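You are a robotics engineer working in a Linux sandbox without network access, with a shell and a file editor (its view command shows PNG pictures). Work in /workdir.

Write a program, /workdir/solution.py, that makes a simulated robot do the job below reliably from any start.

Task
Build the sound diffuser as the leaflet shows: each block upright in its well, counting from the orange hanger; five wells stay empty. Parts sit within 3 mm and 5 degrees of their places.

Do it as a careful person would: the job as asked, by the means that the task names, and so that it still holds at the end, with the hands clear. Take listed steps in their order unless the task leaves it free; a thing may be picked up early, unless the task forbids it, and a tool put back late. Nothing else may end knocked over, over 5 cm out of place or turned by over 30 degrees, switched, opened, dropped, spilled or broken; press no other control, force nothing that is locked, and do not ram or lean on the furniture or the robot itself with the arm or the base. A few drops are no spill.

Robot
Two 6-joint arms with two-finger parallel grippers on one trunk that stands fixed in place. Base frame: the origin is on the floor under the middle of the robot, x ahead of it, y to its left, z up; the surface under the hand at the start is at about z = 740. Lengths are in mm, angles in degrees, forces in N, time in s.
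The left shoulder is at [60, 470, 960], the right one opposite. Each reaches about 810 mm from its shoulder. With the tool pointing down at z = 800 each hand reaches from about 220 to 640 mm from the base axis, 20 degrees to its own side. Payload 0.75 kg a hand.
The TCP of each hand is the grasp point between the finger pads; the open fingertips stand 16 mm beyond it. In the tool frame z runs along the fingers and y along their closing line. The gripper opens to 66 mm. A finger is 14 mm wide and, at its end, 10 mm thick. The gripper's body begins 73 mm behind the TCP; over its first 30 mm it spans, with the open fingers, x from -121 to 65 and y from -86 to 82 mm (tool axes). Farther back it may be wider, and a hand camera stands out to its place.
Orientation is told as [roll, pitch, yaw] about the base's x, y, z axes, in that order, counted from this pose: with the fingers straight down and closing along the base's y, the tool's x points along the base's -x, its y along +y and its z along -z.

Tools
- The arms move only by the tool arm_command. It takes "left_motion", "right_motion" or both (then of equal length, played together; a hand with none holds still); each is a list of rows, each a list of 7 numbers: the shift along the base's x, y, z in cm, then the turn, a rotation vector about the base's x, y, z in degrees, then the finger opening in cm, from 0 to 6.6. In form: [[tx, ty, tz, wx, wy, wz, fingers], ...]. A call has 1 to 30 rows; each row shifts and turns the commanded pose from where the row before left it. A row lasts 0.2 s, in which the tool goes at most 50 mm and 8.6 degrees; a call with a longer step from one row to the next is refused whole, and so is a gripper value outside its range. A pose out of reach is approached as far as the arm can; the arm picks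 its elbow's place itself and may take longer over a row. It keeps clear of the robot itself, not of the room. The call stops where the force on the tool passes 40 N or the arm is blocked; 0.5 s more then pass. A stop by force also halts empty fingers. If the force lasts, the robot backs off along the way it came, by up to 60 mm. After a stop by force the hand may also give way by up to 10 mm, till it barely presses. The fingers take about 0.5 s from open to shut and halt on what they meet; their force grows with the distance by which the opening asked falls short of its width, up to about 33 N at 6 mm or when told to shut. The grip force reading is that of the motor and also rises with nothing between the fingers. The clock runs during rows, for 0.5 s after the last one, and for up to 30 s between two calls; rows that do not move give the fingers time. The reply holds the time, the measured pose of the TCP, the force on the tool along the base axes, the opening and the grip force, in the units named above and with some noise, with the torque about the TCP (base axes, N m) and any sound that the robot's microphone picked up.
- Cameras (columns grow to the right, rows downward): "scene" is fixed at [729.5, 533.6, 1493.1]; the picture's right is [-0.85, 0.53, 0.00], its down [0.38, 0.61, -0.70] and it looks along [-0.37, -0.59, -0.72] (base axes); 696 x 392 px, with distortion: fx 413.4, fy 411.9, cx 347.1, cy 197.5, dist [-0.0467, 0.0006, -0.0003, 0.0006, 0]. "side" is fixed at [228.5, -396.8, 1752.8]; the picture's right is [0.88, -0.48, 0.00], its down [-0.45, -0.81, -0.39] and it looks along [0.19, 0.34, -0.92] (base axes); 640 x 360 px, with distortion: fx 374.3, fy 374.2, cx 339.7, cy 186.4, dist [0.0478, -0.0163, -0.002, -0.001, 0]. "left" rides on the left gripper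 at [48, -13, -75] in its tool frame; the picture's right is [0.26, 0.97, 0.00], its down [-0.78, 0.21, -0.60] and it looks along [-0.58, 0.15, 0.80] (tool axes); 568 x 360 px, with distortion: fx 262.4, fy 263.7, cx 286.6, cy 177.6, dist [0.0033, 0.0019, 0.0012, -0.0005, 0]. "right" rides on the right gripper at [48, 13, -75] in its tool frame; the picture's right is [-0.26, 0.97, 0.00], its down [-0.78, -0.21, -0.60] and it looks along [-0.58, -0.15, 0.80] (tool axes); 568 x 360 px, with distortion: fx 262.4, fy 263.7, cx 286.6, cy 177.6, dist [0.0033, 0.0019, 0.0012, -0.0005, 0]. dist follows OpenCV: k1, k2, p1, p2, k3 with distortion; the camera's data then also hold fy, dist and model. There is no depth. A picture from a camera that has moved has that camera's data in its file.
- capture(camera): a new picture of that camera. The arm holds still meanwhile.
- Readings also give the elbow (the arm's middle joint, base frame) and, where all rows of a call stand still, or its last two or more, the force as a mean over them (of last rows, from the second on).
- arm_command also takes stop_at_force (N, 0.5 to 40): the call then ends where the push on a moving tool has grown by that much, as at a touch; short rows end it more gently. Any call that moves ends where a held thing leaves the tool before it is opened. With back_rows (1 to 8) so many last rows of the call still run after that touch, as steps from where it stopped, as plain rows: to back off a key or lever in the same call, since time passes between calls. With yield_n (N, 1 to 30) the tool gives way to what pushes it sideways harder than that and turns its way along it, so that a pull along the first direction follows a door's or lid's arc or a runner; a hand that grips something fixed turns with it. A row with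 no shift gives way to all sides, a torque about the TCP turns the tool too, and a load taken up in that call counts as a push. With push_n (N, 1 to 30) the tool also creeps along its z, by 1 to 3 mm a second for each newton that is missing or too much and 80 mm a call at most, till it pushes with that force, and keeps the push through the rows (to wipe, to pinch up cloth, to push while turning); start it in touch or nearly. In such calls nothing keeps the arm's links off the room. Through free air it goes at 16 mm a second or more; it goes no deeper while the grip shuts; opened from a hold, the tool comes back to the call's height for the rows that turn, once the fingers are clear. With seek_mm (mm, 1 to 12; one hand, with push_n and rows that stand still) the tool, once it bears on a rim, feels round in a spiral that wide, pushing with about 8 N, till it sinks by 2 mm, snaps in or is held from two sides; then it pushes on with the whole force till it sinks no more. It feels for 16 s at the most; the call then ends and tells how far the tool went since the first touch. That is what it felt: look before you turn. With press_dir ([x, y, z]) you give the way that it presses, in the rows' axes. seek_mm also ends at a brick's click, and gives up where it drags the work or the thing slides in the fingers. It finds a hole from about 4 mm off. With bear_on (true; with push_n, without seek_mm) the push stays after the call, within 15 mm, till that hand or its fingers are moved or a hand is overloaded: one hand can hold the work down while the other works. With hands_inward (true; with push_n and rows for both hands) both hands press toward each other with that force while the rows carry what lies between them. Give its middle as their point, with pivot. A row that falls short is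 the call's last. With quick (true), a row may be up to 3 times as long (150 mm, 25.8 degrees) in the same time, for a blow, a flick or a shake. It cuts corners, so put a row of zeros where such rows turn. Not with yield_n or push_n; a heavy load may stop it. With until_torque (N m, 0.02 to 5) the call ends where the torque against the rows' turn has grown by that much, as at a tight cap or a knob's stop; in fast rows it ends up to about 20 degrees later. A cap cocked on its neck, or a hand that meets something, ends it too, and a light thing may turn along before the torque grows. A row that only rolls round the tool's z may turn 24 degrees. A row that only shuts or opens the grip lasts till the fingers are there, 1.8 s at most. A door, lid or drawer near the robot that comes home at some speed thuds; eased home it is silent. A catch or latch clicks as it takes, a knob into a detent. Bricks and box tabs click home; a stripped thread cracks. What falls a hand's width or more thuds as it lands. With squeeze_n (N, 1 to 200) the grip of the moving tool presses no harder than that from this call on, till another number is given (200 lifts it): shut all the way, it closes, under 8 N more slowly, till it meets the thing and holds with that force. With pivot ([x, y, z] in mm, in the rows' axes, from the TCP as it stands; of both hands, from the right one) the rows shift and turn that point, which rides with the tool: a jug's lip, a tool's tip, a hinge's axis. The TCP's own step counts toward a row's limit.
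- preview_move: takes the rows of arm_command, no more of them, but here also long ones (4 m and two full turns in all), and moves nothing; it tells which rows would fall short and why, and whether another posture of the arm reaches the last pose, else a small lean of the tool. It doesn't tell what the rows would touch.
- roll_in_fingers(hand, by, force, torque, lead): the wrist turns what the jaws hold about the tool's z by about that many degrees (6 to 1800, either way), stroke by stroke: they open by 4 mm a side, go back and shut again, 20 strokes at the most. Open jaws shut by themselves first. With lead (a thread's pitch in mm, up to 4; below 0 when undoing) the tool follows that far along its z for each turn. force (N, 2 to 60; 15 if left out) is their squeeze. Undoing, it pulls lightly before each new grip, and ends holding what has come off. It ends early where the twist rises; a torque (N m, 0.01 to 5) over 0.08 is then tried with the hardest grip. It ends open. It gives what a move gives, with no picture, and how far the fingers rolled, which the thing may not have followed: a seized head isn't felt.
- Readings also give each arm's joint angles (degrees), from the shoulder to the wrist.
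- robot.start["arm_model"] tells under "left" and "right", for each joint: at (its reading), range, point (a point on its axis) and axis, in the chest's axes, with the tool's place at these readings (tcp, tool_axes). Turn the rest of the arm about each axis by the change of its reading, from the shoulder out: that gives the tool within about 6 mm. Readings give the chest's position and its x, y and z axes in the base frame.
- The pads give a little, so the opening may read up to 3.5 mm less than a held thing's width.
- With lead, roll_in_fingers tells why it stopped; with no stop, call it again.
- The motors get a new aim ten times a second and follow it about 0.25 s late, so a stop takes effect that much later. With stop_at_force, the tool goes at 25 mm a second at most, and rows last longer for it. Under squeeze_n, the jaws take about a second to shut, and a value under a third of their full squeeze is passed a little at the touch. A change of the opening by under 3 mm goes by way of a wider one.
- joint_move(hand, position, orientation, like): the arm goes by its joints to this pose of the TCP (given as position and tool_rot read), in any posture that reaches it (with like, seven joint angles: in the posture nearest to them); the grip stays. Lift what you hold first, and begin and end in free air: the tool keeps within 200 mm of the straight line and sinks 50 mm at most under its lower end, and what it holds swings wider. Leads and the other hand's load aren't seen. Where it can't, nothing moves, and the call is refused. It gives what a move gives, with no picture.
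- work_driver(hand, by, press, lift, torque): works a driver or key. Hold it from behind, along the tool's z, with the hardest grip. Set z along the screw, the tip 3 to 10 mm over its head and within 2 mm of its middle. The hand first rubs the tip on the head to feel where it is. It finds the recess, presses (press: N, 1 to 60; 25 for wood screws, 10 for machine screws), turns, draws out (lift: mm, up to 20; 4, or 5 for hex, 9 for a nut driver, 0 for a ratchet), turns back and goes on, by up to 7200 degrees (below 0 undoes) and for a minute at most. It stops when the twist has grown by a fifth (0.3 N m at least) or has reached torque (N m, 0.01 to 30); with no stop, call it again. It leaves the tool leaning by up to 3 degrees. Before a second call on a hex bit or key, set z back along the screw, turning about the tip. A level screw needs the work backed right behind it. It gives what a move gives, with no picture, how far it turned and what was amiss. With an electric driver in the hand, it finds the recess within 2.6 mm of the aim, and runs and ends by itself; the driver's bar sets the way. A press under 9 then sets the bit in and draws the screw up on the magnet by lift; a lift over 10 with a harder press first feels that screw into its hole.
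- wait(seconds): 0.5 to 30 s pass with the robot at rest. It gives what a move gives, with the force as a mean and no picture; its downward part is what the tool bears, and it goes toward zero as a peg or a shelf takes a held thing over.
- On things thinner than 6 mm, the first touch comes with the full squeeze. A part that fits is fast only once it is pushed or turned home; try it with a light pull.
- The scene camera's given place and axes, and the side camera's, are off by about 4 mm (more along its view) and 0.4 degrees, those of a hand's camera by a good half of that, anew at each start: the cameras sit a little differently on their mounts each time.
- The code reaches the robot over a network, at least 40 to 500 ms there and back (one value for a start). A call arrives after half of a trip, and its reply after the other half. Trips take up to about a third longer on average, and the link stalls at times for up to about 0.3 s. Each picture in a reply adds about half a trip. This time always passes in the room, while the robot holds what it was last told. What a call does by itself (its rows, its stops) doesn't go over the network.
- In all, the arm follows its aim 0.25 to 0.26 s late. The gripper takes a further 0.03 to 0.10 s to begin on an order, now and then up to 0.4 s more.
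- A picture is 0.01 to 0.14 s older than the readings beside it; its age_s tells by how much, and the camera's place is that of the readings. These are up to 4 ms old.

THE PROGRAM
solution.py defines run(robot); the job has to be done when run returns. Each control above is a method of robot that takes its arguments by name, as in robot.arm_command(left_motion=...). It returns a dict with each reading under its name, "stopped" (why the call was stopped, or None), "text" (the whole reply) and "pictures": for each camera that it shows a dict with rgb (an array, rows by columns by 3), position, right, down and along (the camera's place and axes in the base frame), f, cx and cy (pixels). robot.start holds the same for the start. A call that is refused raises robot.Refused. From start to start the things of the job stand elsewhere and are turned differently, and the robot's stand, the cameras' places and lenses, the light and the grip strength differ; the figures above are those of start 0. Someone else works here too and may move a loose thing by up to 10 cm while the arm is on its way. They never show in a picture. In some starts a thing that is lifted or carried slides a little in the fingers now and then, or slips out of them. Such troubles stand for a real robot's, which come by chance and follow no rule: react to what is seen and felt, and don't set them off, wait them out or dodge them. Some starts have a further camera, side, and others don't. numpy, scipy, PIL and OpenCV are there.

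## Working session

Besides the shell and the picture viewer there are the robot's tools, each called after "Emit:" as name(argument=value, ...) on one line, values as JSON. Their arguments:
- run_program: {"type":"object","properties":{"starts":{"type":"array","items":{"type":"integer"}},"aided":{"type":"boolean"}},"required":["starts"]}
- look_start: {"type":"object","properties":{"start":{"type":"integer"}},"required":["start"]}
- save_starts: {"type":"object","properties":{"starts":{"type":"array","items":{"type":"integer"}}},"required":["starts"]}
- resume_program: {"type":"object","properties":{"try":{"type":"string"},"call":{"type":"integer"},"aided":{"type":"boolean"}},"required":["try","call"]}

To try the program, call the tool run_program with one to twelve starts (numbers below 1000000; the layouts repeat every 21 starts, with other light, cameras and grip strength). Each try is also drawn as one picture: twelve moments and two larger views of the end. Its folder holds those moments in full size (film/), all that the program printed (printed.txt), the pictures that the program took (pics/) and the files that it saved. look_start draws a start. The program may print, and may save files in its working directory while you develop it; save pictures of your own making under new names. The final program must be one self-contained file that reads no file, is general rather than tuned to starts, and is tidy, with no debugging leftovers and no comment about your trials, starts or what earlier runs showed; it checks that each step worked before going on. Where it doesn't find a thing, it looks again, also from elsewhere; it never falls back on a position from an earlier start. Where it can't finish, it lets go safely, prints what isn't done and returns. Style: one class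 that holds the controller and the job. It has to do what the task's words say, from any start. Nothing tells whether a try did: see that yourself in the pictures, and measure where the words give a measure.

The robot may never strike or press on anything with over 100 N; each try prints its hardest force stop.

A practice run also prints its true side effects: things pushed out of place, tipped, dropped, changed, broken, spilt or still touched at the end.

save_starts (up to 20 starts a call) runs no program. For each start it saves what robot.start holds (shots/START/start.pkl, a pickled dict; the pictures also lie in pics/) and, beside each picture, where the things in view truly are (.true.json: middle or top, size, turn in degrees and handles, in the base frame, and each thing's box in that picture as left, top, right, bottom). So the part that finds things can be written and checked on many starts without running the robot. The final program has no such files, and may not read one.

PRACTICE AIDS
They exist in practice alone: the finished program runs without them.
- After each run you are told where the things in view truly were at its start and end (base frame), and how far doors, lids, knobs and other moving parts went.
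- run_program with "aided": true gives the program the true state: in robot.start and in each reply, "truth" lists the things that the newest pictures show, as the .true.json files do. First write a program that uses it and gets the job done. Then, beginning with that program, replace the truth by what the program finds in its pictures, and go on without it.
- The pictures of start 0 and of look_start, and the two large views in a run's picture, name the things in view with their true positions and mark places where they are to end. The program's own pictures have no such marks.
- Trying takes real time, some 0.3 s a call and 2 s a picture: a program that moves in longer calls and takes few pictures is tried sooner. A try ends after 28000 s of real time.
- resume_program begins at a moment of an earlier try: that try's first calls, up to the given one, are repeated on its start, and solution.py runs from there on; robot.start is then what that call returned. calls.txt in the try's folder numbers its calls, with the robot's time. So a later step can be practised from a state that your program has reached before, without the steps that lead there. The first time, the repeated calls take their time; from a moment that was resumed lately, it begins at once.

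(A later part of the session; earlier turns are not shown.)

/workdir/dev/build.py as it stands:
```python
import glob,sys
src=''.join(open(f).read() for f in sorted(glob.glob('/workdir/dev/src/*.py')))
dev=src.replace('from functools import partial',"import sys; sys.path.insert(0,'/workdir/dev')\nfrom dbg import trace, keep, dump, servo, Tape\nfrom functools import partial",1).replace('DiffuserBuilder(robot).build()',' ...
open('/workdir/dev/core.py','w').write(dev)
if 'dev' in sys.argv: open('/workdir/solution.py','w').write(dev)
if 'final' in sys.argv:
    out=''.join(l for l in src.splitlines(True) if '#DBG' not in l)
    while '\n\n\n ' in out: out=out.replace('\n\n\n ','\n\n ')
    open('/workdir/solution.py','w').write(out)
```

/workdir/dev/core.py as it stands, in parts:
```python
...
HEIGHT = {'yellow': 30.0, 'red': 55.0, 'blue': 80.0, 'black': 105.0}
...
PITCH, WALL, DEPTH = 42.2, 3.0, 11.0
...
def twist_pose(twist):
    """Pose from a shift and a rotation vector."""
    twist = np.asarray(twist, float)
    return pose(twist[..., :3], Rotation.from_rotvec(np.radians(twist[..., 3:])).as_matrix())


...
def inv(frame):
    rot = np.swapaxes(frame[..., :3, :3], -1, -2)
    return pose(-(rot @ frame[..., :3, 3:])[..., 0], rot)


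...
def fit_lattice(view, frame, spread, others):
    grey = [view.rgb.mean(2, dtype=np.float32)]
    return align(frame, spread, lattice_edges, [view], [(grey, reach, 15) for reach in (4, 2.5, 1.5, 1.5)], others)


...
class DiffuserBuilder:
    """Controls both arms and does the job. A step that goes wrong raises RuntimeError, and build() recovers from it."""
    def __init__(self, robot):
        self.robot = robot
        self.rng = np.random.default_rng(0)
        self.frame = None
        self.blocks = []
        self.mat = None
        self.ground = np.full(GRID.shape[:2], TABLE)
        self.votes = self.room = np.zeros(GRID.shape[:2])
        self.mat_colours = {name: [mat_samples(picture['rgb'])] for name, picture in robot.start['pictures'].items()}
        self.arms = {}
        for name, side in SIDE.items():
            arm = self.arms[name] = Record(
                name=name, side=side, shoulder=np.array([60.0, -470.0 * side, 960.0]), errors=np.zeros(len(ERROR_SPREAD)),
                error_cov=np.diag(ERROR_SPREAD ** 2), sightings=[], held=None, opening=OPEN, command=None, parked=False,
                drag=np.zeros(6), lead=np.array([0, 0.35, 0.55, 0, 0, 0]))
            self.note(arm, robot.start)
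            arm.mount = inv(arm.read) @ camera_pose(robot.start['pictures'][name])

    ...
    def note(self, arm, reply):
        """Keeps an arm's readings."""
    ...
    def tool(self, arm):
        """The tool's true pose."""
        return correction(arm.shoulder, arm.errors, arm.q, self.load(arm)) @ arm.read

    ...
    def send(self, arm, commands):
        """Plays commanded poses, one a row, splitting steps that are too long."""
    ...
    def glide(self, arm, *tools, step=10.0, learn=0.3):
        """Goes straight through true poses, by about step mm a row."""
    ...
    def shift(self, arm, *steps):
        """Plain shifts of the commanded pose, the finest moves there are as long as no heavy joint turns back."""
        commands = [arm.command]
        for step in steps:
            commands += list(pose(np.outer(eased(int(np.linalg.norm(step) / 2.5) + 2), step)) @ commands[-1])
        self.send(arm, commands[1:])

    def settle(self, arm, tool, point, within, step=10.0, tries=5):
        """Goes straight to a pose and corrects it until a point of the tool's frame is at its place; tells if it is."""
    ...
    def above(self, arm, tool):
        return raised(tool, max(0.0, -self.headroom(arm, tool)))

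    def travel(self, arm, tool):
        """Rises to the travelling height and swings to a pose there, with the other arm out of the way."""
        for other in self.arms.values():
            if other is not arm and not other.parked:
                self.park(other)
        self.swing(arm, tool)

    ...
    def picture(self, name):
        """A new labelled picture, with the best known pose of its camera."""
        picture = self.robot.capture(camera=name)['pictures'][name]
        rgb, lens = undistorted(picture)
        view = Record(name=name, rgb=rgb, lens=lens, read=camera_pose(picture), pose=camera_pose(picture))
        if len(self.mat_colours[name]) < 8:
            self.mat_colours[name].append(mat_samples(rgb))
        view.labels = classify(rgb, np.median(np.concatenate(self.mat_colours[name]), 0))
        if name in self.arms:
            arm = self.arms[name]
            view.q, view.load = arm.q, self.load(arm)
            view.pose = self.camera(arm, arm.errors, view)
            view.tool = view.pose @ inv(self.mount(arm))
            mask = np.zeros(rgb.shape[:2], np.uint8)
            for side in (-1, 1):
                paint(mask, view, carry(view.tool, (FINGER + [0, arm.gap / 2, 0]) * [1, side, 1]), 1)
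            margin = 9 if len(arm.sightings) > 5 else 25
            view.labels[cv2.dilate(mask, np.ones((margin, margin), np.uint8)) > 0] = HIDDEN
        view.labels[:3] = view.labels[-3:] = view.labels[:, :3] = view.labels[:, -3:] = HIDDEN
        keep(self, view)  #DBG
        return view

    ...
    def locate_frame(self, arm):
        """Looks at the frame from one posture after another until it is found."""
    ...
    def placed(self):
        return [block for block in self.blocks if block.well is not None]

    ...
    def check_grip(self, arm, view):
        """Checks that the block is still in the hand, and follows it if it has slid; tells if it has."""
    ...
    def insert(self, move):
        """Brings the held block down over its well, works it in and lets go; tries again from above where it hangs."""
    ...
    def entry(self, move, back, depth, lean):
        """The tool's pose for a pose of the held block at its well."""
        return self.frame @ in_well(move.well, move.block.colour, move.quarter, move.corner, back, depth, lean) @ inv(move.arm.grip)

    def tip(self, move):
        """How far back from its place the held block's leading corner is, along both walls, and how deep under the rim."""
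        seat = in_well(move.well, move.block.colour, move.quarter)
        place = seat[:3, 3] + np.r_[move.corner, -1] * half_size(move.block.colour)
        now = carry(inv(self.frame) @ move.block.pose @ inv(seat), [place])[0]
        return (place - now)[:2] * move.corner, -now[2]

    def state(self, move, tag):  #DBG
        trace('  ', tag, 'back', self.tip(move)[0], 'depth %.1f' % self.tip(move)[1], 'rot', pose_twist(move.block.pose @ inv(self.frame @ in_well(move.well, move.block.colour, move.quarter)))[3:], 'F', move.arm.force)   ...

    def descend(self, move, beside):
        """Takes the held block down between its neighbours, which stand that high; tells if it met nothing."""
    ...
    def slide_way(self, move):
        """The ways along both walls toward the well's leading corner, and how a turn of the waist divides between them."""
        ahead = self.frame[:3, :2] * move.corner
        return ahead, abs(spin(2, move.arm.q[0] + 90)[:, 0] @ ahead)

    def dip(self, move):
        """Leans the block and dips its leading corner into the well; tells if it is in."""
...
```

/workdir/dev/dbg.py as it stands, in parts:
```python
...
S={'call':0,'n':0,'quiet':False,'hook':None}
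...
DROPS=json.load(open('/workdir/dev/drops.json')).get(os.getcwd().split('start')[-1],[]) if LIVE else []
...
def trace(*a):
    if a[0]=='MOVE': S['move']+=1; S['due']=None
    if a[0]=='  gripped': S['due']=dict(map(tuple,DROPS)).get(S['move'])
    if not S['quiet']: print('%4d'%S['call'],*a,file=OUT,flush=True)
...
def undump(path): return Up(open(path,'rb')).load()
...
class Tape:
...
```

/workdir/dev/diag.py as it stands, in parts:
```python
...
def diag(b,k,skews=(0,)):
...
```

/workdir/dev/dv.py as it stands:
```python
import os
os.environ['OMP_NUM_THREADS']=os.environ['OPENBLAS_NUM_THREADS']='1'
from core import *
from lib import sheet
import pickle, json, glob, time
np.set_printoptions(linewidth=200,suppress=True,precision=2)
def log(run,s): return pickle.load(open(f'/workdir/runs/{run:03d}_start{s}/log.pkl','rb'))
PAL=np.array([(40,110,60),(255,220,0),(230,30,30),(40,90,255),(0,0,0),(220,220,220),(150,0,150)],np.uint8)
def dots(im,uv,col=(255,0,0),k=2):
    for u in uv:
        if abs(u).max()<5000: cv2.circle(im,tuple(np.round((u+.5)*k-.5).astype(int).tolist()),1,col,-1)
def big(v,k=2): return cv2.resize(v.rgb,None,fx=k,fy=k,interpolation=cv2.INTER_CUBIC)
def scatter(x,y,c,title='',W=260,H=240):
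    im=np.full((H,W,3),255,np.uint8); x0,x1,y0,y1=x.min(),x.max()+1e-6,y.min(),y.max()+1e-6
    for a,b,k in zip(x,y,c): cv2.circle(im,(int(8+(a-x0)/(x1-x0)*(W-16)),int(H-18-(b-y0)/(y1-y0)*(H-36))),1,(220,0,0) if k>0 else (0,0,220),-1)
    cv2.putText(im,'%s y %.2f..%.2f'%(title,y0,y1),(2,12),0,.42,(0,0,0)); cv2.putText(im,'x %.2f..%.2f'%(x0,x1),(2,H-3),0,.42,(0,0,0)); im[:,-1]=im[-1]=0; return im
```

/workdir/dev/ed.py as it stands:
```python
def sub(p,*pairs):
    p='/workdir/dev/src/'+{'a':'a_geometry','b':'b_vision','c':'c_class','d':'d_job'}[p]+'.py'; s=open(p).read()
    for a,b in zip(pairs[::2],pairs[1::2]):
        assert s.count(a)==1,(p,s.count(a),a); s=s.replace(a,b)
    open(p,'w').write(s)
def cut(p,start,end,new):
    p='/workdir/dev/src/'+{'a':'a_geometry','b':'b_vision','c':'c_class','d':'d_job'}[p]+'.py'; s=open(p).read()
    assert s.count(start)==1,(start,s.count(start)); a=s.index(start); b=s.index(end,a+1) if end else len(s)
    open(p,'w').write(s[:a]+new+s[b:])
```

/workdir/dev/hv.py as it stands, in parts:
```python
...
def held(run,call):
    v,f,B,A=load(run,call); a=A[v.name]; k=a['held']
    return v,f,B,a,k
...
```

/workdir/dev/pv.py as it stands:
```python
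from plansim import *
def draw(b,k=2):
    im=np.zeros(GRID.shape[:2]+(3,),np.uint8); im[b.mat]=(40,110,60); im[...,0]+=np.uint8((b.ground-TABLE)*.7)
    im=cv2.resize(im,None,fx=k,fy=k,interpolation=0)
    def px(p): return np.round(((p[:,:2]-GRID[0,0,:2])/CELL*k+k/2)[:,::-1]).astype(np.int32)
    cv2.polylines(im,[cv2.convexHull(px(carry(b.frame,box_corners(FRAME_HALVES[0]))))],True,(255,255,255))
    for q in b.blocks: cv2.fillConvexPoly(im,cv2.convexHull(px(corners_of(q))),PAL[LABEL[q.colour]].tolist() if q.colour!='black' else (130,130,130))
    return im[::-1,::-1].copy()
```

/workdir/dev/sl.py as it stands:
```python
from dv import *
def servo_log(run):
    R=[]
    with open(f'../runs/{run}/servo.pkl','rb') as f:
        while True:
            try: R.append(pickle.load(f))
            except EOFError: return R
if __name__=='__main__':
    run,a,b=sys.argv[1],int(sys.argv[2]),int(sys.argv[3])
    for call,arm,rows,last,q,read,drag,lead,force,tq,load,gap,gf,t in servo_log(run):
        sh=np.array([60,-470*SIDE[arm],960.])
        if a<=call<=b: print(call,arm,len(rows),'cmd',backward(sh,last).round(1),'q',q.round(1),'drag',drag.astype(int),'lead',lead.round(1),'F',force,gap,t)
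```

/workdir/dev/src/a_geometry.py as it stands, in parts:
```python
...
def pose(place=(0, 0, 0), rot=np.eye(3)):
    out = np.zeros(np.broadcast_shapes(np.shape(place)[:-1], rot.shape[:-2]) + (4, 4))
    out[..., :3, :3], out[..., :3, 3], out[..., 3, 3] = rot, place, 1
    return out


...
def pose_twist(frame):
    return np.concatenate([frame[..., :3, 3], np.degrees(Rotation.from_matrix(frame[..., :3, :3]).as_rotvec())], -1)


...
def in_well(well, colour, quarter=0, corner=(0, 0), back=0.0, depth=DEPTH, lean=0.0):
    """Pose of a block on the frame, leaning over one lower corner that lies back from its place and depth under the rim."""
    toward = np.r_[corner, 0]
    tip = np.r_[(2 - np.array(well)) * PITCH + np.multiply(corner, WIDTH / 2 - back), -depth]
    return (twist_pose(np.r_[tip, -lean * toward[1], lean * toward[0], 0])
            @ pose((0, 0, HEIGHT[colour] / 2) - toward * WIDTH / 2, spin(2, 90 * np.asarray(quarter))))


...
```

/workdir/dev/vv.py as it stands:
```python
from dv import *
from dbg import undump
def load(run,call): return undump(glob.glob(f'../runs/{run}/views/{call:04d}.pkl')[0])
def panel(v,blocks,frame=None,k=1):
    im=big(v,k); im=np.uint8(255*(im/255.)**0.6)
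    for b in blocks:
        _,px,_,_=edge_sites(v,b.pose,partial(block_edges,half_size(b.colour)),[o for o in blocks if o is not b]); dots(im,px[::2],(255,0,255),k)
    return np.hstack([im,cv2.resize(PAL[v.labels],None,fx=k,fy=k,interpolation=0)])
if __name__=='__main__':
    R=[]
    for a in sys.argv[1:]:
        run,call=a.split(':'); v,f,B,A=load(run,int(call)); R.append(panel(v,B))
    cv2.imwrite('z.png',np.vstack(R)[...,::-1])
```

View /workdir/dev/z.png

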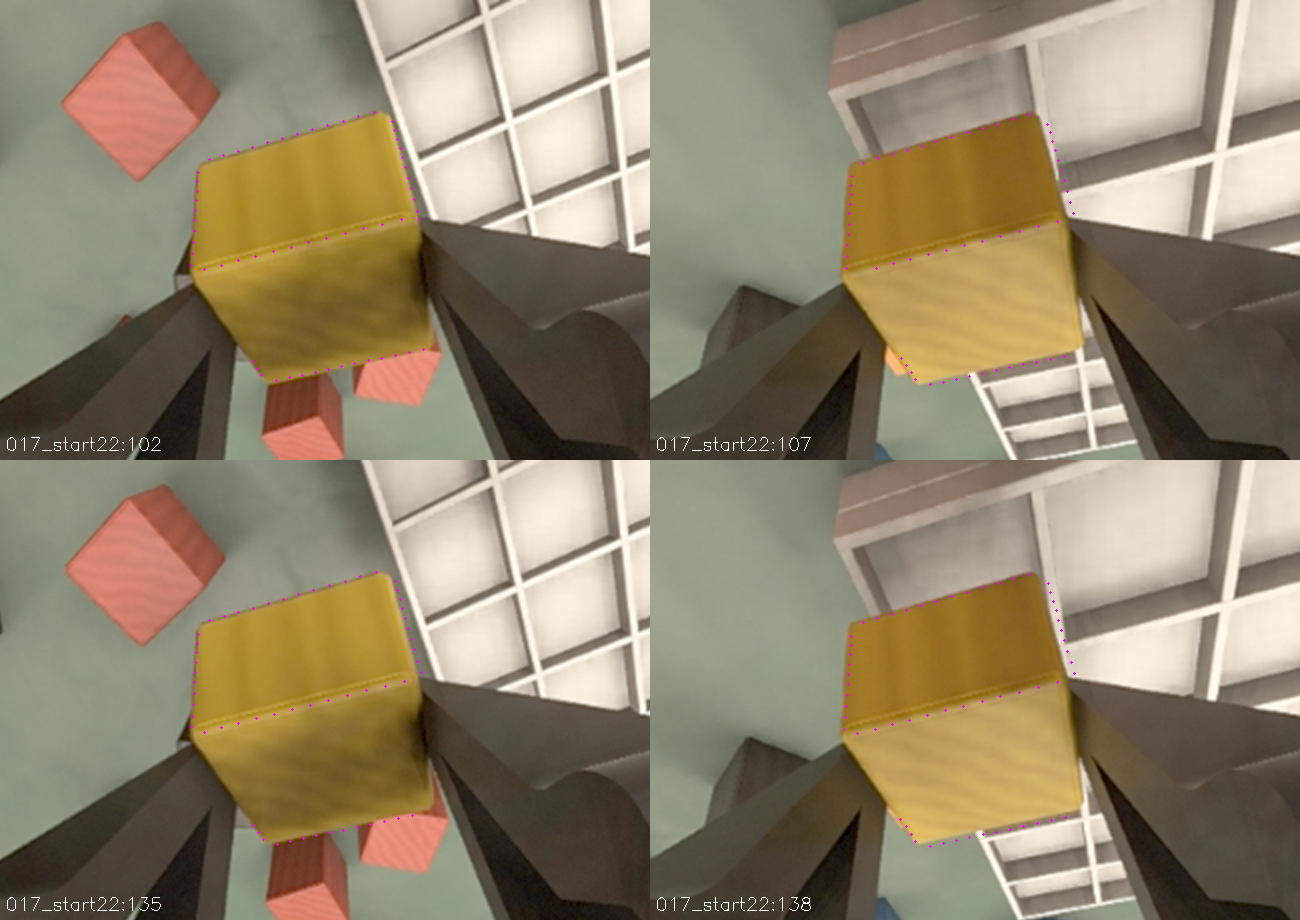

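```bash
cd /workdir/dev && cat > t2.py <<'E'
from vv import *
from pv import builder
import re
def attempts(run):
    out=[]; last=None; mv=None
    for l in open(f'../runs/{run}/out.txt'):
        w=l.split()
        if len(w)<2: continue
        if w[1]=='MOVE': mv=l
        if w[1]=='grip': last=int(w[0])
        if w[1]=='low' and (not out or out[-1]['call']!=last): out.append(dict(call=last,mv=mv,log=[]))
        if w[1] in('dip','slide','more','down','upright') and out:
            m=re.search(r'back \[(.*?)\] depth (\S+) rot \[(.*?)\] F \[(.*?)\]',l)
            out[-1]['log'].append((w[1],np.array(m[1].split(),float),float(m[2]),np.array(m[3].split(),float),np.array(m[4].split(),float)))
    return out
if __name__=='__main__':
  for run in sys.argv[1:]:
    for t in attempts(run):
        v,f,B,A=load(run,t['call'])
        fit=fit_lattice(v,f,(3,3,0.01,0.001,0.001,1.5),B)
        m=re.search(r'to \(\((\d), (\d)\), array\(\[(.*?)\]',t['mv']); well=(int(m[1]),int(m[2])); corner=np.array(m[3].split(','),int)
        p=in_well(well,'yellow'); d=pose_twist(inv(f@p)@fit.pose@p)
        J=np.array([[1,0,-np.radians(p[1,3])],[0,1,np.radians(p[0,3])]]); sd=np.sqrt(np.diag(J@fit.cov[np.ix_([0,1,5],[0,1,5])]@J.T))
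        L={k[0]:k for k in t['log']}
        print(run[-2:],t['call'],' '.join(t['mv'].split()[2:6]),well,'err(back)',d[:2]*corner,'yaw %.1f'%d[5],'sd',sd.round(1),fit.matched,fit.shown,'|',*(['slide',L['slide'][1],'%.1f'%L['slide'][3][2],'end',L['down'][1] if 'down' in L else '','OK' if 'upright' in L else 'FAIL'] if 'slide' in L else []))
E
python t2.py 017_start22 017_start33 | cut -c1-200
```

```text
22 107 yellow right tilt 20.0 (0, 4) err(back) [0.16 0.19] yaw -0.1 sd [0.1 0.1] 103 106 | slide [ 0.4 -0.1] -0.7 end [ 0.6 -0.3] FAIL
22 118 yellow right tilt 20.0 (0, 4) err(back) [0.1  0.68] yaw -0.1 sd [0.1 0.1] 96 103 | slide [3.5 0.1] -0.5 end [ 3.8 -0.2] FAIL
22 138 yellow right tilt 20.0 (0, 4) err(back) [-0.37  0.26] yaw -0.1 sd [0.1 0.1] 97 102 | slide [3.5 0.3] -0.8 end [ 3.9 -0.2] FAIL
22 153 yellow right tilt 20.0 (0, 4) err(back) [-0.03  0.48] yaw -0.1 sd [0.1 0.1] 97 100 |
22 162 yellow right tilt 20.0 (0, 4) err(back) [-0.05  0.06] yaw -0.1 sd [0.1 0.1] 96 102 | slide [1.3 0.3] -0.6 end [ 3.2 -0.4] FAIL
22 173 yellow right tilt 20.0 (0, 4) err(back) [-0.09  0.33] yaw -0.0 sd [0.1 0.1] 104 107 | slide [ 4.1 -0.3] -0.6 end [ 3.6 -0.3] FAIL
22 191 yellow right tilt 20.0 (0, 4) err(back) [ 0.1  -0.26] yaw -0.0 sd [0.1 0.1] 102 102 | slide [1.3 0.6] -0.7 end [2.6 0.4] FAIL
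22 202 yellow right tilt 20.0 (0, 4) err(back) [-0.01  0.08] yaw -0.0 sd [0.1 0.1] 99 104 |
22 211 yellow right tilt 20.0 (0, 4) err(back) [-0.21  0.55] yaw -0.1 sd [0.1 0.1] 97 101 | slide [2.7 0.4] -0.2 end [ 2.6 -0. ] FAIL
22 226 yellow right tilt 20.0 (0, 4) err(back) [0.23 0.29] yaw -0.1 sd [0.1 0.1] 98 103 | slide [2.  0.3] -0.7 end [2.8 0.1] FAIL
22 320 yellow right tilt 25.0 (0, 4) err(back) [0.24 0.63] yaw -0.1 sd [0.1 0.1] 95 101 | slide [2.3 0.3] -0.3 end [1.4 0.3] FAIL
22 330 yellow right tilt 25.0 (0, 4) err(back) [0.36 0.26] yaw -0.1 sd [0.1 0.1] 91 94 | slide [2.4 0.6] 0.1 end [3.1 0.3] FAIL
22 351 yellow right tilt 25.0 (0, 4) err(back) [-0.05 -0.26] yaw -0.1 sd [0.1 0.1] 103 107 | slide [4.2 0.3] -0.4 end [4.3 0.1] FAIL
22 365 yellow right tilt 25.0 (0, 4) err(back) [0.1  0.02] yaw -0.1 sd [0.1 0.1] 104 110 | slide [3.8 0.4] -0.3 end [3.8 0.1] FAIL
22 382 yellow right tilt 25.0 (0, 4) err(back) [ 0.07 -0.29] yaw -0.1 sd [0.1 0.1] 104 106 | slide [0.8 0.7] -0.6 end [1.4 0.6] FAIL
22 391 yellow right tilt 25.0 (0, 4) err(back) [0.34 0.21] yaw -0.1 sd [0.1 0.1] 94 100 | slide [2.3 0.6] -0.8 end [2.2 0.4] FAIL
22 409 yellow right tilt 25.0 (0, 4) err(back) [-0.05 -0.09] yaw -0.0 sd [0.1 0.1] 102 106 | slide [3.5 0.1] -0.6 end [ 3.7 -0.1] FAIL
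22 424 yellow right tilt 25.0 (0, 4) err(back) [0.19 0.03] yaw -0.0 sd [0.1 0.1] 103 108 | slide [3.8 0.2] -0.7 end [3.2 0. ] FAIL
22 441 yellow right tilt 25.0 (0, 4) err(back) [-0.18 -0.01] yaw -0.1 sd [0.1 0.1] 101 104 | slide [3.9 0.5] -0.7 end [4.1 0.3] FAIL
22 455 yellow right tilt 25.0 (0, 4) err(back) [0.04 0.23] yaw -0.1 sd [0.1 0.1] 106 110 | slide [0.5 0.5] -0.6 end [0.7 0.4] FAIL
22 640 yellow right tilt 30.0 (0, 4) err(back) [0.25 0.17] yaw -0.1 sd [0.1 0.1] 102 104 | slide [ 2.5 -0. ] -0.3 end [ 1.6 -0.2] FAIL
22 652 yellow right tilt 30.0 (0, 4) err(back) [0.62 0.43] yaw -0.1 sd [0.1 0.1] 102 106 | slide [ 0.6 -0.2] 0.1 end [ 0.9 -0.5] FAIL
22 668 yellow right tilt 30.0 (0, 4) err(back) [-0.01  0.03] yaw -0.1 sd [0.1 0.1] 103 106 | slide [-0.1  0.3] -0.1 end [0.3 0.2] FAIL
22 678 yellow right tilt 30.0 (0, 4) err(back) [-0.21  0.41] yaw -0.1 sd [0.1 0.1] 98 101 | slide [0.2 0.5] -0.2 end [0.1 0.4] FAIL
22 691 yellow right tilt 30.0 (0, 4) err(back) [-0.11  0.11] yaw -0.1 sd [0.1 0.1] 104 108 | slide [0.1 1. ] -0.0 end [0.3 0.9] FAIL
22 699 yellow right tilt 30.0 (0, 4) err(back) [0.05 0.36] yaw -0.1 sd [0.1 0.1] 101 105 | slide [3.4 0.7] -0.8 end [2.6 0.6] FAIL
22 714 yellow right tilt 30.0 (0, 4) err(back) [ 0.13 -0.09] yaw -0.1 sd [0.1 0.1] 103 107 | slide [-1.   0.7] 0.1 end [-1.5  1.4] OK
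22 741 yellow left tilt 30.0 (2, 3) err(back) [-0.02 -0.26] yaw 0.0 sd [0.1 0.1] 95 101 | slide [1.3 0.4] -0.2 end [ 1.8 -0.5] OK
22 786 yellow left tilt 35.0 (3, 2) err(back) [0.   0.22] yaw -0.0 sd [0.1 0.1] 105 111 | slide [0.1 1.1] 0.1 end [0.1 1.6] FAIL
22 795 yellow left tilt 35.0 (3, 2) err(back) [-0.55  0.02] yaw -0.0 sd [0.1 0.1] 108 114 | slide [-0.2  0.2] -0.5 end [0.3 0.6] OK
22 891 yellow left tilt 35.0 (1, 0) err(back) [-0.13  0.38] yaw -0.1 sd [0.1 0.1] 71 76 | slide [-0.2  0.1] -0.3 end [0.1 0.5] OK
22 938 yellow right tilt 15.0 (4, 1) err(back) [-0.62 -0.04] yaw -0.0 sd [0.1 0.1] 92 93 | slide [1. 1.] 0.8 end [1. 1.] FAIL
22 949 yellow right tilt 15.0 (4, 1) err(back) [-0.34 -0.09] yaw -0.0 sd [0.1 0.1] 93 94 | slide [1.2 0.4] 0.7 end [0.8 0.9] FAIL
22 967 yellow right tilt 15.0 (4, 1) err(back) [-0.43 -0.12] yaw -0.1 sd [0.1 0.1] 98 99 |
22 975 yellow right tilt 15.0 (4, 1) err(back) [-0.32 -0.36] yaw -0.1 sd [0.1 0.1] 96 96 | slide [1.  2.4] 0.4 end [1.2 0.4] FAIL
22 990 yellow right tilt 15.0 (4, 1) err(back) [-0.44 -0.56] yaw -0.1 sd [0.1 0.1] 102 102 | slide [1.3 4. ] 0.7 end [1.2 2.6] FAIL
22 1007 yellow right tilt 15.0 (4, 1) err(back) [-0.81 -0.17] yaw -0.1 sd [0.1 0.1] 104 104 | slide [1.6 0.1] 0.5 end [2.1 0.3] OK
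22 1038 red left tilt 45.0 (0, 2) err(back) [-0.44  0.28] yaw 0.0 sd [0.1 0.1] 30 32 |
22 1047 red left tilt 45.0 (0, 2) err(back) [-0.62  0.06] yaw 0.0 sd [0.1 0.1] 26 27 | slide [0.8 2.1] -0.0 end [0.3 1.9] FAIL
22 1061 red left tilt 45.0 (0, 2) err(back) [-0.72  0.22] yaw 0.0 sd [0.2 0.1] 24 24 |
22 1069 red left tilt 45.0 (0, 2) err(back) [-0.88  0.43] yaw -0.0 sd [0.1 0.1] 27 28 | slide [-0.7 -0.1] 0.1 end [-1.1  1.3] FAIL
22 1083 red left tilt 45.0 (0, 2) err(back) [-0.33  0.84] yaw 0.0 sd [0.2 0.1] 24 24 |
22 1090 red left tilt 45.0 (0, 2) err(back) [-0.63  0.61] yaw -0.0 sd [0.1 0.1] 28 28 | slide [0.4 0.1] -0.2 end [0.6 0.6] OK
22 1118 red right tilt 10.0 (3, 3) err(back) [-0.65  0.15] yaw -0.1 sd [0.1 0.1] 106 111 | slide [ 1.3 -0.5] 0.5 end [1.7 0. ] OK
33 122 yellow right tilt 20.0 (0, 4) err(back) [ 0.45 -0.1 ] yaw -0.1 sd [0.1 0.1] 45 47 | slide [-0.5 -0.5] -0.2 end [0.1 0.4] OK
33 150 yellow left tilt 35.0 (2, 3) err(back) [-0.44 -0.38] yaw 0.1 sd [0.1 0.1] 104 113 | slide [1.  2.2] 0.6 end [ 2.1 -1.1] OK
33 176 yellow left tilt 10.0 (3, 2) err(back) [ 0.19 -0.05] yaw 0.0 sd [0.1 0.1] 135 136 | slide [2.9 0.9] -0.2 end [-1.7  1.2] FAIL
33 186 yellow left tilt 10.0 (3, 2) err(back) [ 0.42 -0.14] yaw 0.0 sd [0.  0.1] 138 139 | slide [-0.9  0.8] -0.1 end [-1.5  1.4] OK
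33 214 yellow left tilt 5.0 (1, 0) err(back) [-0.05 -0.44] yaw 0.0 sd [0.1 0.1] 54 58 | slide [ 2.4 -0.2] 0.5 end [0.5 0.5] OK
33 243 yellow left tilt 15.0 (4, 1) err(back) [ 0.07 -0.22] yaw 0.0 sd [0.1 0.1] 142 143 | slide [1.1 0.8] -0.3 end [-1.2  1.4] OK
33 269 red left tilt 40.0 (0, 2) err(back) [-0.01  0.84] yaw 0.0 sd [0.1 0.1] 33 33 | slide [ 0.3 -0.9] 0.3 end [ 0.4 -0.6] OK
33 294 red right tilt 10.0 (3, 3) err(back) [0.12 0.16] yaw -0.1 sd [0.1 0.1] 99 103 |
33 302 red right tilt 10.0 (3, 3) err(back) [-0.09  0.12] yaw -0.0 sd [0.1 0.1] 112 115 | slide [ 0.9 -0.2] 0.3 end [0.6 0.7] OK
33 326 red right tilt 25.0 (1, 4) err(back) [0.72 0.11] yaw -0.1 sd [0.2 0.2] 31 31 | slide [ 0.9 -0.9] -0.6 end [ 1.6 -0.9] FAIL
33 339 red right tilt 25.0 (1, 4) err(back) [0.27 0.36] yaw -0.0 sd [0.2 0.1] 33 34 |
33 352 red right tilt 25.0 (1, 4) err(back) [ 0.83 -0.23] yaw -0.0 sd [0.2 0.2] 29 29 | slide [-1.1 -0.5] -0.3 end [-0.7 -0.2] OK
33 377 red right tilt 30.0 (2, 1) err(back) [-0.14  0.23] yaw -0.0 sd [0.1 0.1] 66 70 | slide [0.4 1.2] 0.5 end [0.4 1.2] FAIL
33 390 red right tilt 30.0 (2, 1) err(back) [-0.25  0.52] yaw -0.0 sd [0.1 0.1] 63 66 | slide [0.6 0.2] 0.4 end [1.2 0.3] OK
33 418 red right tilt -30.0 (4, 0) err(back) [0.26 0.06] yaw -0.1 sd [0.1 0.1] 61 69 | slide [-0.3  2.5] 0.6 end [-0.3  2.3] FAIL
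33 436 red right tilt -30.0 (4, 0) err(back) [0.13 0.05] yaw -0.1 sd [0.1 0.1] 55 64 | slide [1.  2.7] 0.7 end [0.5 1.2] OK
33 472 blue left tilt 35.0 (1, 2) err(back) [ 0.11 -0.84] yaw 0.0 sd [0.2 0.2] 19 19 | slide [-0.5  1.4] 0.1 end [-0.2  1.5] OK
33 515 blue left tilt 25.0 (0, 0) err(back) [0.14 0.03] yaw 0.0 sd [0.6 3.3] 5 5 | slide [0.2 1.6] -0.3 end [-0.9  2. ] FAIL
33 525 blue left tilt 25.0 (0, 0) err(back) [-0.02 -0.24] yaw -0.2 sd [0.7 3.4] 4 4 | slide [ 0.1 -1.2] -0.5 end [ 0.7 -0.2] OK
33 554 blue right tilt 15.0 (2, 4) err(back) [ 0.57 -0.06] yaw 0.0 sd [0.3 0.2] 22 22 | slide [-0.8 -0.9] -0.4 end [-0.  -0.3] OK
33 581 blue right tilt 30.0 (3, 1) err(back) [ 0.08 -0.28] yaw 0.0 sd [0.4 1.2] 7 7 | slide [ 1.7 -0.9] -0.1 end [ 1.1 -1.7] FAIL
33 590 blue right tilt 30.0 (3, 1) err(back) [-0.15 -0.21] yaw 0.2 sd [0.4 1.3] 7 7 | slide [-0.5  0.5] -0.1 end [-0.2 -0.2] OK
33 620 blue left tilt 50.0 (4, 3) err(back) [-0. -0.] yaw 0.0 sd [3.2 3.7] 0 0 | slide [-0.6 -0.3] 0.2 end [0.4 0.1] OK
33 650 black right tilt 40.0 (0, 3) err(back) [-0. -0.] yaw 0.0 sd [3.2 3.7] 0 0 | slide [-1.5  0.1] 0.1 end [-0.7  0.9] OK
33 676 black right tilt 5.0 (3, 4) err(back) [0.14 0.19] yaw -0.1 sd [0.4 0.2] 23 25 | slide [ 2.9 -0.9] -0.5 end [ 0.  -0.2] OK
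33 712 black right tilt 45.0 (1, 1) err(back) [ 0. -0.] yaw 0.0 sd [3.2 3.2] 0 0 | slide [-0.6 -0.9] 0.2 end [ 0.1 -1.6] OK
33 743 black right tilt 15.0 (4, 2) err(back) [-0.35  0.47] yaw 0.1 sd [0.2 0.6] 14 14 | slide [-0.2 -0.9] -0.7 end [ 0.1 -0.4] OK
33 790 black left tilt 10.0 (2, 0) err(back) [0.27 0.42] yaw -0.1 sd [2.  0.5] 5 5 | slide [-0.3 -0.4] -0.5 end [0.  0.7] OK
```

```bash
cd /workdir/dev && awk '($1>=650 && $1<722)||($1>=786 && $1<805)||($1>=938 && $1<960)||($1>=1069 && $1<1100)' ../runs/017_start22/out.txt | grep -v "found\|settle\|grip\|frame\|low" | cut -c1-170; python sl.py 017_start22 669 690 | cut -c1-200
```

```text
 654    hover back [-0.1  3.7] depth -4.9 rot [-6.  -5.6  0. ] F [-10.2  -7.7   1.5]
 655    aim back [1.  3.1] depth -2.8 rot [-6.1 -5.5  0.3] F [-14.3 -10.1   1.9]
 656    dip back [1.4 2.8] depth 1.2 rot [-6.1 -5.5  0.2] F [-9.5 -7.8  2.3]
 657    dip back [2.1 2.4] depth 1.7 rot [-6.1 -5.6  0.1] F [-5.7 -4.   3. ]
 658    dip back [2.  2.2] depth 2.4 rot [-6.1 -5.6  0.1] F [-6.8 -5.1  3.1]
 659    slide back [ 0.6 -0.2] depth 3.2 rot [-6.2 -5.7  0.1] F [-4.6 -7.2  4.1]
 660    down back [ 0.9 -0.5] depth 3.5 rot [-6.2 -5.8  0. ] F [ 4.2 -0.1  8.6]
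 670    hover back [3.3 2.8] depth -8.7 rot [-5.6 -6.2 -0.2] F [1.4 0.7 3. ]
 671    aim back [1.9 2.4] depth -6.3 rot [-5.7 -6.3 -0.1] F [3.5 2.  2.2]
 672    dip back [1.2 2.2] depth 2.2 rot [-5.7 -6.2 -0.2] F [3.5 2.3 3.2]
 673    slide back [-0.1  0.3] depth 3.5 rot [-5.8 -6.4 -0.1] F [ 0.7 -1.8  3.6]
 674    down back [0.2 0.3] depth 4.5 rot [-5.9 -6.4 -0.1] F [-0.8 -3.3  6.2]
 675    down back [0.3 0.2] depth 4.9 rot [-5.9 -6.5 -0.1] F [-3.  -7.6 11.2]
 680    hover back [2.3 3.2] depth -8.4 rot [-5.6 -5.9 -0.3] F [2.6 1.5 2.8]
 681    dip back [1.7 2.9] depth 2.0 rot [-5.6 -5.9 -0.3] F [-6.2 -4.8  3.6]
 682    slide back [0.2 0.5] depth 3.0 rot [-5.8 -6.  -0.2] F [-5.4 -6.6  5.1]
 683    down back [0.1 0.4] depth 3.5 rot [-6.  -6.2 -0.2] F [-5.6 -6.9  7.7]
 693    hover back [2. 3.] depth -5.6 rot [-5.9 -6.2 -0.1] F [3.8 2.5 2.4]
 694    dip back [1.5 2.8] depth 2.0 rot [-6.  -6.1 -0.2] F [-3.8 -3.3  1.9]
 695    slide back [0.1 1. ] depth 2.6 rot [-6.2 -6.3 -0. ] F [5.8 2.1 2.5]
 696    down back [0.3 0.9] depth 3.1 rot [-6.2 -6.4 -0.1] F [ 3.6 -0.7  8.1]
 701    hover back [2.8 3.2] depth -5.7 rot [-5.9 -6.  -0.4] F [4.3 2.7 1.7]
 702    dip back [2.8 2.1] depth -0.6 rot [-5.7 -6.1 -0.5] F [2.8 1.6 2.7]
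 703    dip back [2.6 2. ] depth 2.1 rot [-5.7 -6.1 -0.5] F [-2.5 -3.   4.8]
 704    slide back [3.4 0.7] depth 2.6 rot [-5.7 -6.4 -0.8] F [ 2.4 -1.5  6.6]
 705    more back [3.3 0.7] depth 2.7 rot [-5.8 -6.6 -1.1] F [12.2  5.2  5.8]
 706    more back [2.8 0.7] depth 2.9 rot [-5.6 -6.9 -1.6] F [13.7  6.6  4.8]
 707    down back [2.6 0.6] depth 3.3 rot [-5.6 -7.  -1.7] F [10.7  2.5  8.5]
 716    hover back [1.9 2.9] depth -5.7 rot [-5.7 -5.8 -0.4] F [3.9 2.7 2. ]
 717    dip back [1.4 2.7] depth 1.9 rot [-5.7 -5.7 -0.2] F [-3.4 -2.8  2.2]
 718    dip back [1.2 2.7] depth 2.2 rot [-5.7 -5.7 -0.2] F [-3.9 -2.8  3.1]
 719    slide back [-1.   0.7] depth 3.2 rot [-5.9 -5.9  0.1] F [-3.8 -5.   1.7]
 720    down back [-1.5  1.4] depth 9.2 rot [-6.4 -5.7  0.1] F [-12.1 -13.2   3.2]
 721    upright back [-1.4  0.6] depth 9.6 rot [-0.7 -0.6  0.3] F [-16.7 -10.3   2.2]
 788    hover back [2.9 1.1] depth -6.1 rot [-6.   5.9  0.3] F [-0.1  1.3  1.9]
 789    dip back [2.2 1.5] depth 1.6 rot [-6.1  5.8  0.4] F [ 0.  -1.1  2.9]
 790    dip back [2.4 1.1] depth 3.0 rot [-6.1  5.9  0.4] F [-1.1 -0.6  2.5]
 791    slide back [0.1 1.1] depth 3.4 rot [-6.1  5.9  0.1] F [-2.8 -0.4  1.8]
 792    down back [0.1 1.6] depth 4.7 rot [-6.4  6.  -0.1] F [-2.6 -1.1  7.4]
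 797    hover back [2.4 3.3] depth -8.2 rot [-6.4  5.6 -0. ] F [ 1.1 -1.8  1.5]
 798    aim back [2.8 1.2] depth -5.5 rot [-6.3  5.7 -0.1] F [ 0.2 -3.   2. ]
 799    dip back [2.  1.4] depth 0.6 rot [-6.4  5.6  0. ] F [ 1.2 -1.7  3. ]
 800    dip back [2.3 0.6] depth 2.8 rot [-6.4  5.7  0.1] F [ 0.2 -1.   3.5]
 801    slide back [-0.2  0.2] depth 3.2 rot [-6.2  5.7 -0.5] F [-5.7  4.2  2.1]
 802    down back [0.3 0.6] depth 7.1 rot [-6.3  5.9 -0.6] F [-3.3  0.3  4.1]
 803    upright back [0.4 0.2] depth 9.7 rot [-0.8  0.9  0.1] F [-4.9  9.7  2.3]
 940    hover back [4.  2.8] depth -8.6 rot [6.  5.9 0.3] F [-2.1 -1.8  2.8]
 941    aim back [2.3 1.7] depth -6.6 rot [6.  5.9 0.3] F [-2.3 -0.9  2.3]
 942    dip back [1.6 2.5] depth 1.0 rot [6.1 5.8 0.2] F [-0.5 -0.3  2.7]
 943    dip back [1.1 2.8] depth 1.9 rot [6.2 5.7 0.2] F [0.2 0.8 3.2]
 944    slide back [1. 1.] depth 2.5 rot [6.2 6.2 0.8] F [-3.4 -1.1  2.7]
 945    down back [1. 1.] depth 2.9 rot [6.4 6.3 0.9] F [-3.1 -0.9  7.1]
 951    hover back [4.1 3.1] depth -6.1 rot [6.4 6.1 0. ] F [2.5 5.1 0.8]
 952    aim back [ 4.  -0.2] depth -3.5 rot [5.8 6.6 0.2] F [ -8.3 -10.3   2. ]
 953    aim back [2.8 1.4] depth -3.0 rot [5.9 6.6 0.3] F [-10.4 -13.2   1.9]
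 954    dip back [2.6 1.4] depth 1.6 rot [5.8 6.6 0.2] F [ -8.7 -11.9   1.8]
 955    dip back [2.4 1.4] depth 2.1 rot [5.8 6.6 0.2] F [-10.6 -13.9   3.4]
 956    slide back [1.2 0.4] depth 3.1 rot [5.9 6.8 0.7] F [-9.3 -9.9  2.2]
 957    down back [1.  0.7] depth 3.5 rot [6.1 7.  0.7] F [-10.9 -12.1   5.8]
 958    down back [0.8 0.9] depth 3.6 rot [6.3 7.1 0.8] F [-5.3 -4.8 10.3]
1071    hover back [2.7 2. ] depth -8.5 rot [-6.2  5.7 -0. ] F [-0.9  1.2  1.7]
1072    dip back [2.9 2.1] depth 1.8 rot [-6.3  5.8  0.1] F [ 0.2 -1.3  2.2]
1073    dip back [2.9 1.9] depth 2.1 rot [-6.3  5.8  0.1] F [-1.5  0.9  2.6]
1074    slide back [-0.7 -0.1] depth 2.9 rot [-6.4  5.9  0.1] F [-3.7  0.5  3.7]
1075    down back [-0.6  1.2] depth 4.9 rot [-6.6  5.9 -0.2] F [-2.7 -1.3  3.9]
1076    down back [-1.1  1.3] depth 5.4 rot [-6.7  5.6 -0.2] F [-1.1 -5.6  9. ]
1085    hover back [3.6 1.3] depth -6.4 rot [-6.   5.9  0.1] F [-3.7  4.8  2.1]
1086    aim back [ 4.  -0.2] depth -0.9 rot [-5.6  6.2  0.2] F [-8.9 10.2  2.8]
1092    hover back [1.5 3.5] depth -10.6 rot [-6.5  5.6 -0.1] F [ 1.4 -2.6  3. ]
1093    aim back [3.  1.2] depth -5.8 rot [-6.3  5.8 -0.1] F [ 3.  -3.2  1.8]
1094    dip back [2.8 1.3] depth 0.6 rot [-6.4  5.7 -0.1] F [0.2 0.2 2.7]
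1095    dip back [2.7 1. ] depth 2.3 rot [-6.4  5.7  0. ] F [0.5 0.2 3.6]
1096    slide back [0.4 0.1] depth 3.0 rot [-6.6  5.7 -0.2] F [-0.8 -2.6  3.1]
1097    down back [0.6 0.6] depth 6.4 rot [-6.6  5.8 -0.4] F [-2.7 -0.6  5.2]
1098    down back [0.6 0.6] depth 7.3 rot [-6.6  5.8 -0.5] F [-3.6 -1.8  6.8]
1099    upright back [0.4 0.2] depth 9.3 rot [-0.7  0.5  0. ] F [-7.  10.9  3.2]
669 right 3 cmd [ 33.2  57.   45.5  24.7  60.2 -65.6] q [ 33.   57.4  46.9  24.6  59.9 -66. ] drag [ 1  1 -1 -1  1  1] lead [-0.   0.9 -0.1 -0.1  0.1  0.1] F [-3.7 -3.1  1. ] 36.8 1428.5
670 right 11 cmd [ 36.   55.   49.7  15.5  55.8 -62.1] q [ 35.7  55.2  50.7  15.5  55.4 -62. ] drag [ 1  1  1  1 -1 -1] lead [-0.1  0.9 -0.1 -0.1  0.1  0.1] F [1.4 0.7 3. ] 36.8 1431.3
671 right 2 cmd [ 36.1  54.8  50.3  15.5  55.3 -62.1] q [ 35.8  55.2  51.1  15.4  55.1 -62. ] drag [ 1  1  1  1 -1 -1] lead [-0.   1.  -0.2 -0.2  0.3  0.1] F [3.5 2.  2.2] 36.8 1432.5
672 right 5 cmd [ 36.1  55.5  50.7  15.7  54.3 -62.4] q [ 35.9  55.8  51.6  15.6  54.1 -62.2] drag [ 1  1  1  1 -1 -1] lead [-0.   1.  -0.2 -0.2  0.3  0.1] F [3.5 2.3 3.2] 36.8 1434.2
673 right 5 cmd [ 37.   55.5  50.6  15.4  54.1 -61.4] q [ 36.2  55.9  51.6  15.4  53.8 -62. ] drag [ 1  1  1  1 -1 -1] lead [-0.   1.  -0.2 -0.2  0.3  0.1] F [ 0.7 -1.8  3.6] 36.8 1435.9
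674 right 4 cmd [ 37.2  56.   50.8  15.4  53.5 -61.4] q [ 36.2  56.   51.7  15.3  53.6 -62. ] drag [ 1  1  1  1 -1 -1] lead [-0.   1.  -0.2 -0.2  0.3  0.1] F [-0.8 -3.3  6.2] 36.8 1437.4
675 right 3 cmd [ 37.5  56.3  51.   15.4  52.8 -61.3] q [ 36.2  56.   51.7  15.2  53.5 -62. ] drag [ 1  1  1  1 -1 -1] lead [-0.   1.  -0.2 -0.2  0.3  0.1] F [-3.  -7.6 11.2] 36.8 1438.7
676 right 7 cmd [ 32.6  57.2  45.4  24.9  60.4 -66.2] q [ 33.1  57.3  47.3  24.7  60.  -66.2] drag [-1  1 -1  1  1 -1] lead [-0.   1.  -0.2 -0.2  0.3  0.1] F [-15.4  -8.5   0.9] 36.8 1440.8
677 right 3 cmd [ 32.7  55.1  45.1  24.4  61.3 -65.1] q [ 33.   57.   46.5  24.4  60.7 -65.7] drag [-1 -1 -1 -1  1  1] lead [-0.   1.  -0.2 -0.2  0.3  0.1] F [14.3  9.9 -4.3] 36.8 1442.1
679 right 3 cmd [ 33.3  57.2  46.2  24.4  60.2 -66. ] q [ 33.   57.6  47.6  24.2  60.1 -66.2] drag [ 1  1  1 -1 -1 -1] lead [-0.   1.  -0.1 -0.1  0.3  0.2] F [-12.7  -9.4   1. ] 36.8 1443.8
680 right 11 cmd [ 36.1  55.1  49.4  15.2  55.9 -61.8] q [ 35.7  55.4  50.5  15.4  55.7 -61.7] drag [ 1  1  1  1 -1 -1] lead [-0.   1.  -0.2 -0.1  0.3  0.2] F [2.6 1.5 2.8] 36.8 1446.7
681 right 6 cmd [ 36.1  56.   49.9  15.5  54.6 -62.2] q [ 35.8  56.1  51.1  15.6  54.4 -62.1] drag [ 1  1  1  1 -1 -1] lead [ 0.   1.  -0.3 -0.2  0.3  0.2] F [-6.2 -4.8  3.6] 36.8 1448.6
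682 right 5 cmd [ 37.1  56.1  49.8  15.1  54.4 -61. ] q [ 36.1  56.2  51.   15.3  54.3 -61.7] drag [ 1  1  1  1 -1 -1] lead [ 0.   1.  -0.3 -0.2  0.3  0.2] F [-5.4 -6.6  5.1] 36.8 1450.3
683 right 4 cmd [ 37.4  56.4  50.   15.1  53.7 -61. ] q [ 36.3  56.3  51.   14.9  54.2 -61.5] drag [ 1  1  1  1 -1 -1] lead [ 0.   1.  -0.3 -0.2  0.3  0.2] F [-5.6 -6.9  7.7] 36.8 1451.8
684 right 7 cmd [ 32.8  57.3  45.2  24.6  60.4 -65.9] q [ 33.2  57.6  46.9  24.4  60.  -65.7] drag [-1  1 -1  1  1 -1] lead [ 0.   1.  -0.3 -0.2  0.3  0.2] F [-13.1  -8.3   2.2] 36.8 1453.9
685 right 8 cmd [ 33.   51.3  35.5  22.2  73.2 -59. ] q [ 33.2  53.5  37.2  22.3  72.9 -59.6] drag [-1 -1 -1 -1  1  1] lead [ 0.   1.  -0.3 -0.2  0.3  0.2] F [ 0.2  0.5 -5.9] 36.8 1456.2
686 right 30 cmd [47.  27.8 71.9 -1.  76.4 57.5] q [46.7 29.5 72.5 -0.9 76.2 57.1] drag [ 1 -1  1 -1  1  1] lead [ 0.   0.9 -0.3 -0.3  0.3  0.2] F [10.5  9.9 -0.4] 36.8 1462.9
688 right 30 cmd [ 33.3  54.1  31.5  20.5  76.5 -57.9] q [ 33.6  54.3  33.2  20.3  76.3 -57.8] drag [-1  1 -1  1  1 -1] lead [ 0.   0.8 -0.2 -0.1  0.3  0.2] F [-13.8  -8.6  -1.3] 36.8 1470.1
689 right 10 cmd [ 33.2  57.2  43.6  22.3  62.9 -63.4] q [ 33.5  57.2  44.9  22.4  62.4 -63.5] drag [-1  1  1  1 -1 -1] lead [-0.   0.9 -0.2 -0.1  0.2  0.2] F [1.9 1.7 3.7] 36.8 1472.8
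690 right 3 cmd [ 33.2  57.3  42.7  21.9  63.3 -62.7] q [ 33.5  57.8  44.   22.2  63.3 -63.3] drag [-1  1 -1 -1  1  1] lead [-0.   1.1 -0.3 -0.3  0.4  0.3] F [-7.3 -4.8  1.3] 36.8 1474.2
```

```bash
cd /workdir/dev && python - <<'E'
from ed import *
sub('c',"""        picture = self.robot.capture(camera=name)['pictures'][name]
""","""        reply = self.robot.capture(camera=name)
        picture = reply['pictures'][name]
""","""            arm = self.arms[name]
            view.q, view.load""","""            arm = self.arms[name]
            self.note(arm, reply)
            view.q, view.load""")
E
python build.py; cp ../solution.py sol_017.py; cat > xp.py <<'E'
import sys,glob; sys.path.insert(0,'/workdir/dev')
from core import *
import core,dbg
from dbg import undump,trace,Tape
def restore(robot,run,call):
    s=[p for p in sorted(glob.glob(f'/workdir/runs/{run}/survey_*.pkl')) if int(p[-8:-4])<=call][-1]
    d,_=undump(s); b=DiffuserBuilder.__new__(DiffuserBuilder); b.__dict__.update(d); b.robot=Tape(robot)
    v,b.frame,b.blocks,A=undump(f'/workdir/runs/{run}/views/{call:04d}.pkl')
    for n in A: vars(b.arms[n]).update(A[n])
    dbg.S['call']=call; dbg.DROPS.clear()
    return b,b.arms[v.name]
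def wiggled(b,move,step,amp,cycles,axis=(0,0,1)):
    arm=move.arm; n=4*cycles; c=(arm.held.pose@pose((0,0,-HEIGHT[arm.held.colour]/2)))[:3,3]-b.tool(arm)[:3,3]+arm.command[:3,3]
    out=[pose(c+np.array(step)*min(1,(k+1)/(n-2)))@twist_pose(np.r_[0,0,0,np.multiply(axis,amp*(1,0,-1,0)[k%4])])@pose(-c)@arm.command for k in range(n)]
    b.send(arm,out)
def attempt(b,move,lean=6.0,dip=2.5,push=4,amp=0,back=2.2,samp=0,fz=7):
    arm=move.arm; core.LEAN,core.DIP,core.SET_BACK=lean,dip,back
    if not b.dip(move): return '-'
    ahead,shares=b.slide_way(move)
    step=ahead@shares*min(((b.tip(move)[0]+push)/np.maximum(shares,0.1)).max(),push+6)
    if samp: wiggled(b,move,step,samp,2)
    else: b.shift(arm,step)
    b.state(move,'slide'); k=0
    for _ in range(3):
        bk,depth=b.tip(move)
        if depth<DEPTH-4.2 and arm.force[2]<fz:
            step=ahead@shares+(0,0,max(depth-DEPTH+2,-5)); k+=1
            if amp: wiggled(b,move,step,amp,2)
            else: b.shift(arm,step)
            b.state(move,'down')
    if b.tip(move)[1]<DEPTH-5+(lean-6)*0.5: return 'F'
    b.glide(arm,b.entry(move,0,DEPTH-1,0.5),learn=0); b.state(move,'upright')
    return str(k) if b.tip(move)[1]>DEPTH-5.5 else 'u'
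def series(b,arm,spots,variants,rounds):
    res={}
    for r in range(rounds):
        for well,quarter,corner in spots:
            move=Record(arm=arm,block=arm.held,well=well,quarter=quarter,corner=np.array(corner))
            beside=max((HEIGHT[o.colour]-DEPTH for o in b.placed() if abs(np.subtract(o.well,well)).max()==1),default=10)
            for i,(name,kw) in enumerate(variants.items()):
                if i%4==0: b.locate_frame(arm); b.travel(arm,b.above(arm,b.entry(move,0,0,0)))
                slid=''
                for _ in range(4):
                    b.settle(arm,b.entry(move,0,-beside-12,0),arm.grip[:3,3],2.0,step=12,tries=2)
                    if not b.check_grip(arm,b.picture(arm.name)): break
                trace('XP',well,name)
                out=attempt(b,move,**kw) if b.descend(move,beside) else 'x'
                trace('RES',well,name,out); res.setdefault(name,{}).setdefault(well,[]).append(out)
                b.glide(arm,b.entry(move,0,min(b.tip(move)[1]-5,-14),0),learn=0)
            b.glide(arm,b.entry(move,0,-beside-12,0))
    for name in res: print('%-14s'%name,{w:''.join(o) for w,o in res[name].items()})
E
cat > ../solution.py <<'E'
import sys; sys.path.insert(0,'/workdir/dev')
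from xp import *
def run(robot):
    b,arm=restore(robot,'017_start22',102)
    q=int(round(90/90))
    V={'base':{},'dip1.5':dict(dip=1.5),'lean9':dict(lean=9),'push8':dict(push=8),'wig':dict(amp=2.5),'swig':dict(samp=2,amp=2.5),'l8p7wig':dict(lean=8,push=7,amp=2.5),'l9p8':dict(lean=9,push=8)}
    series(b,arm,[((0,4),1,(-1,1)),((4,1),1,(1,-1))],V,4)
E
```

```text
(no output)
```

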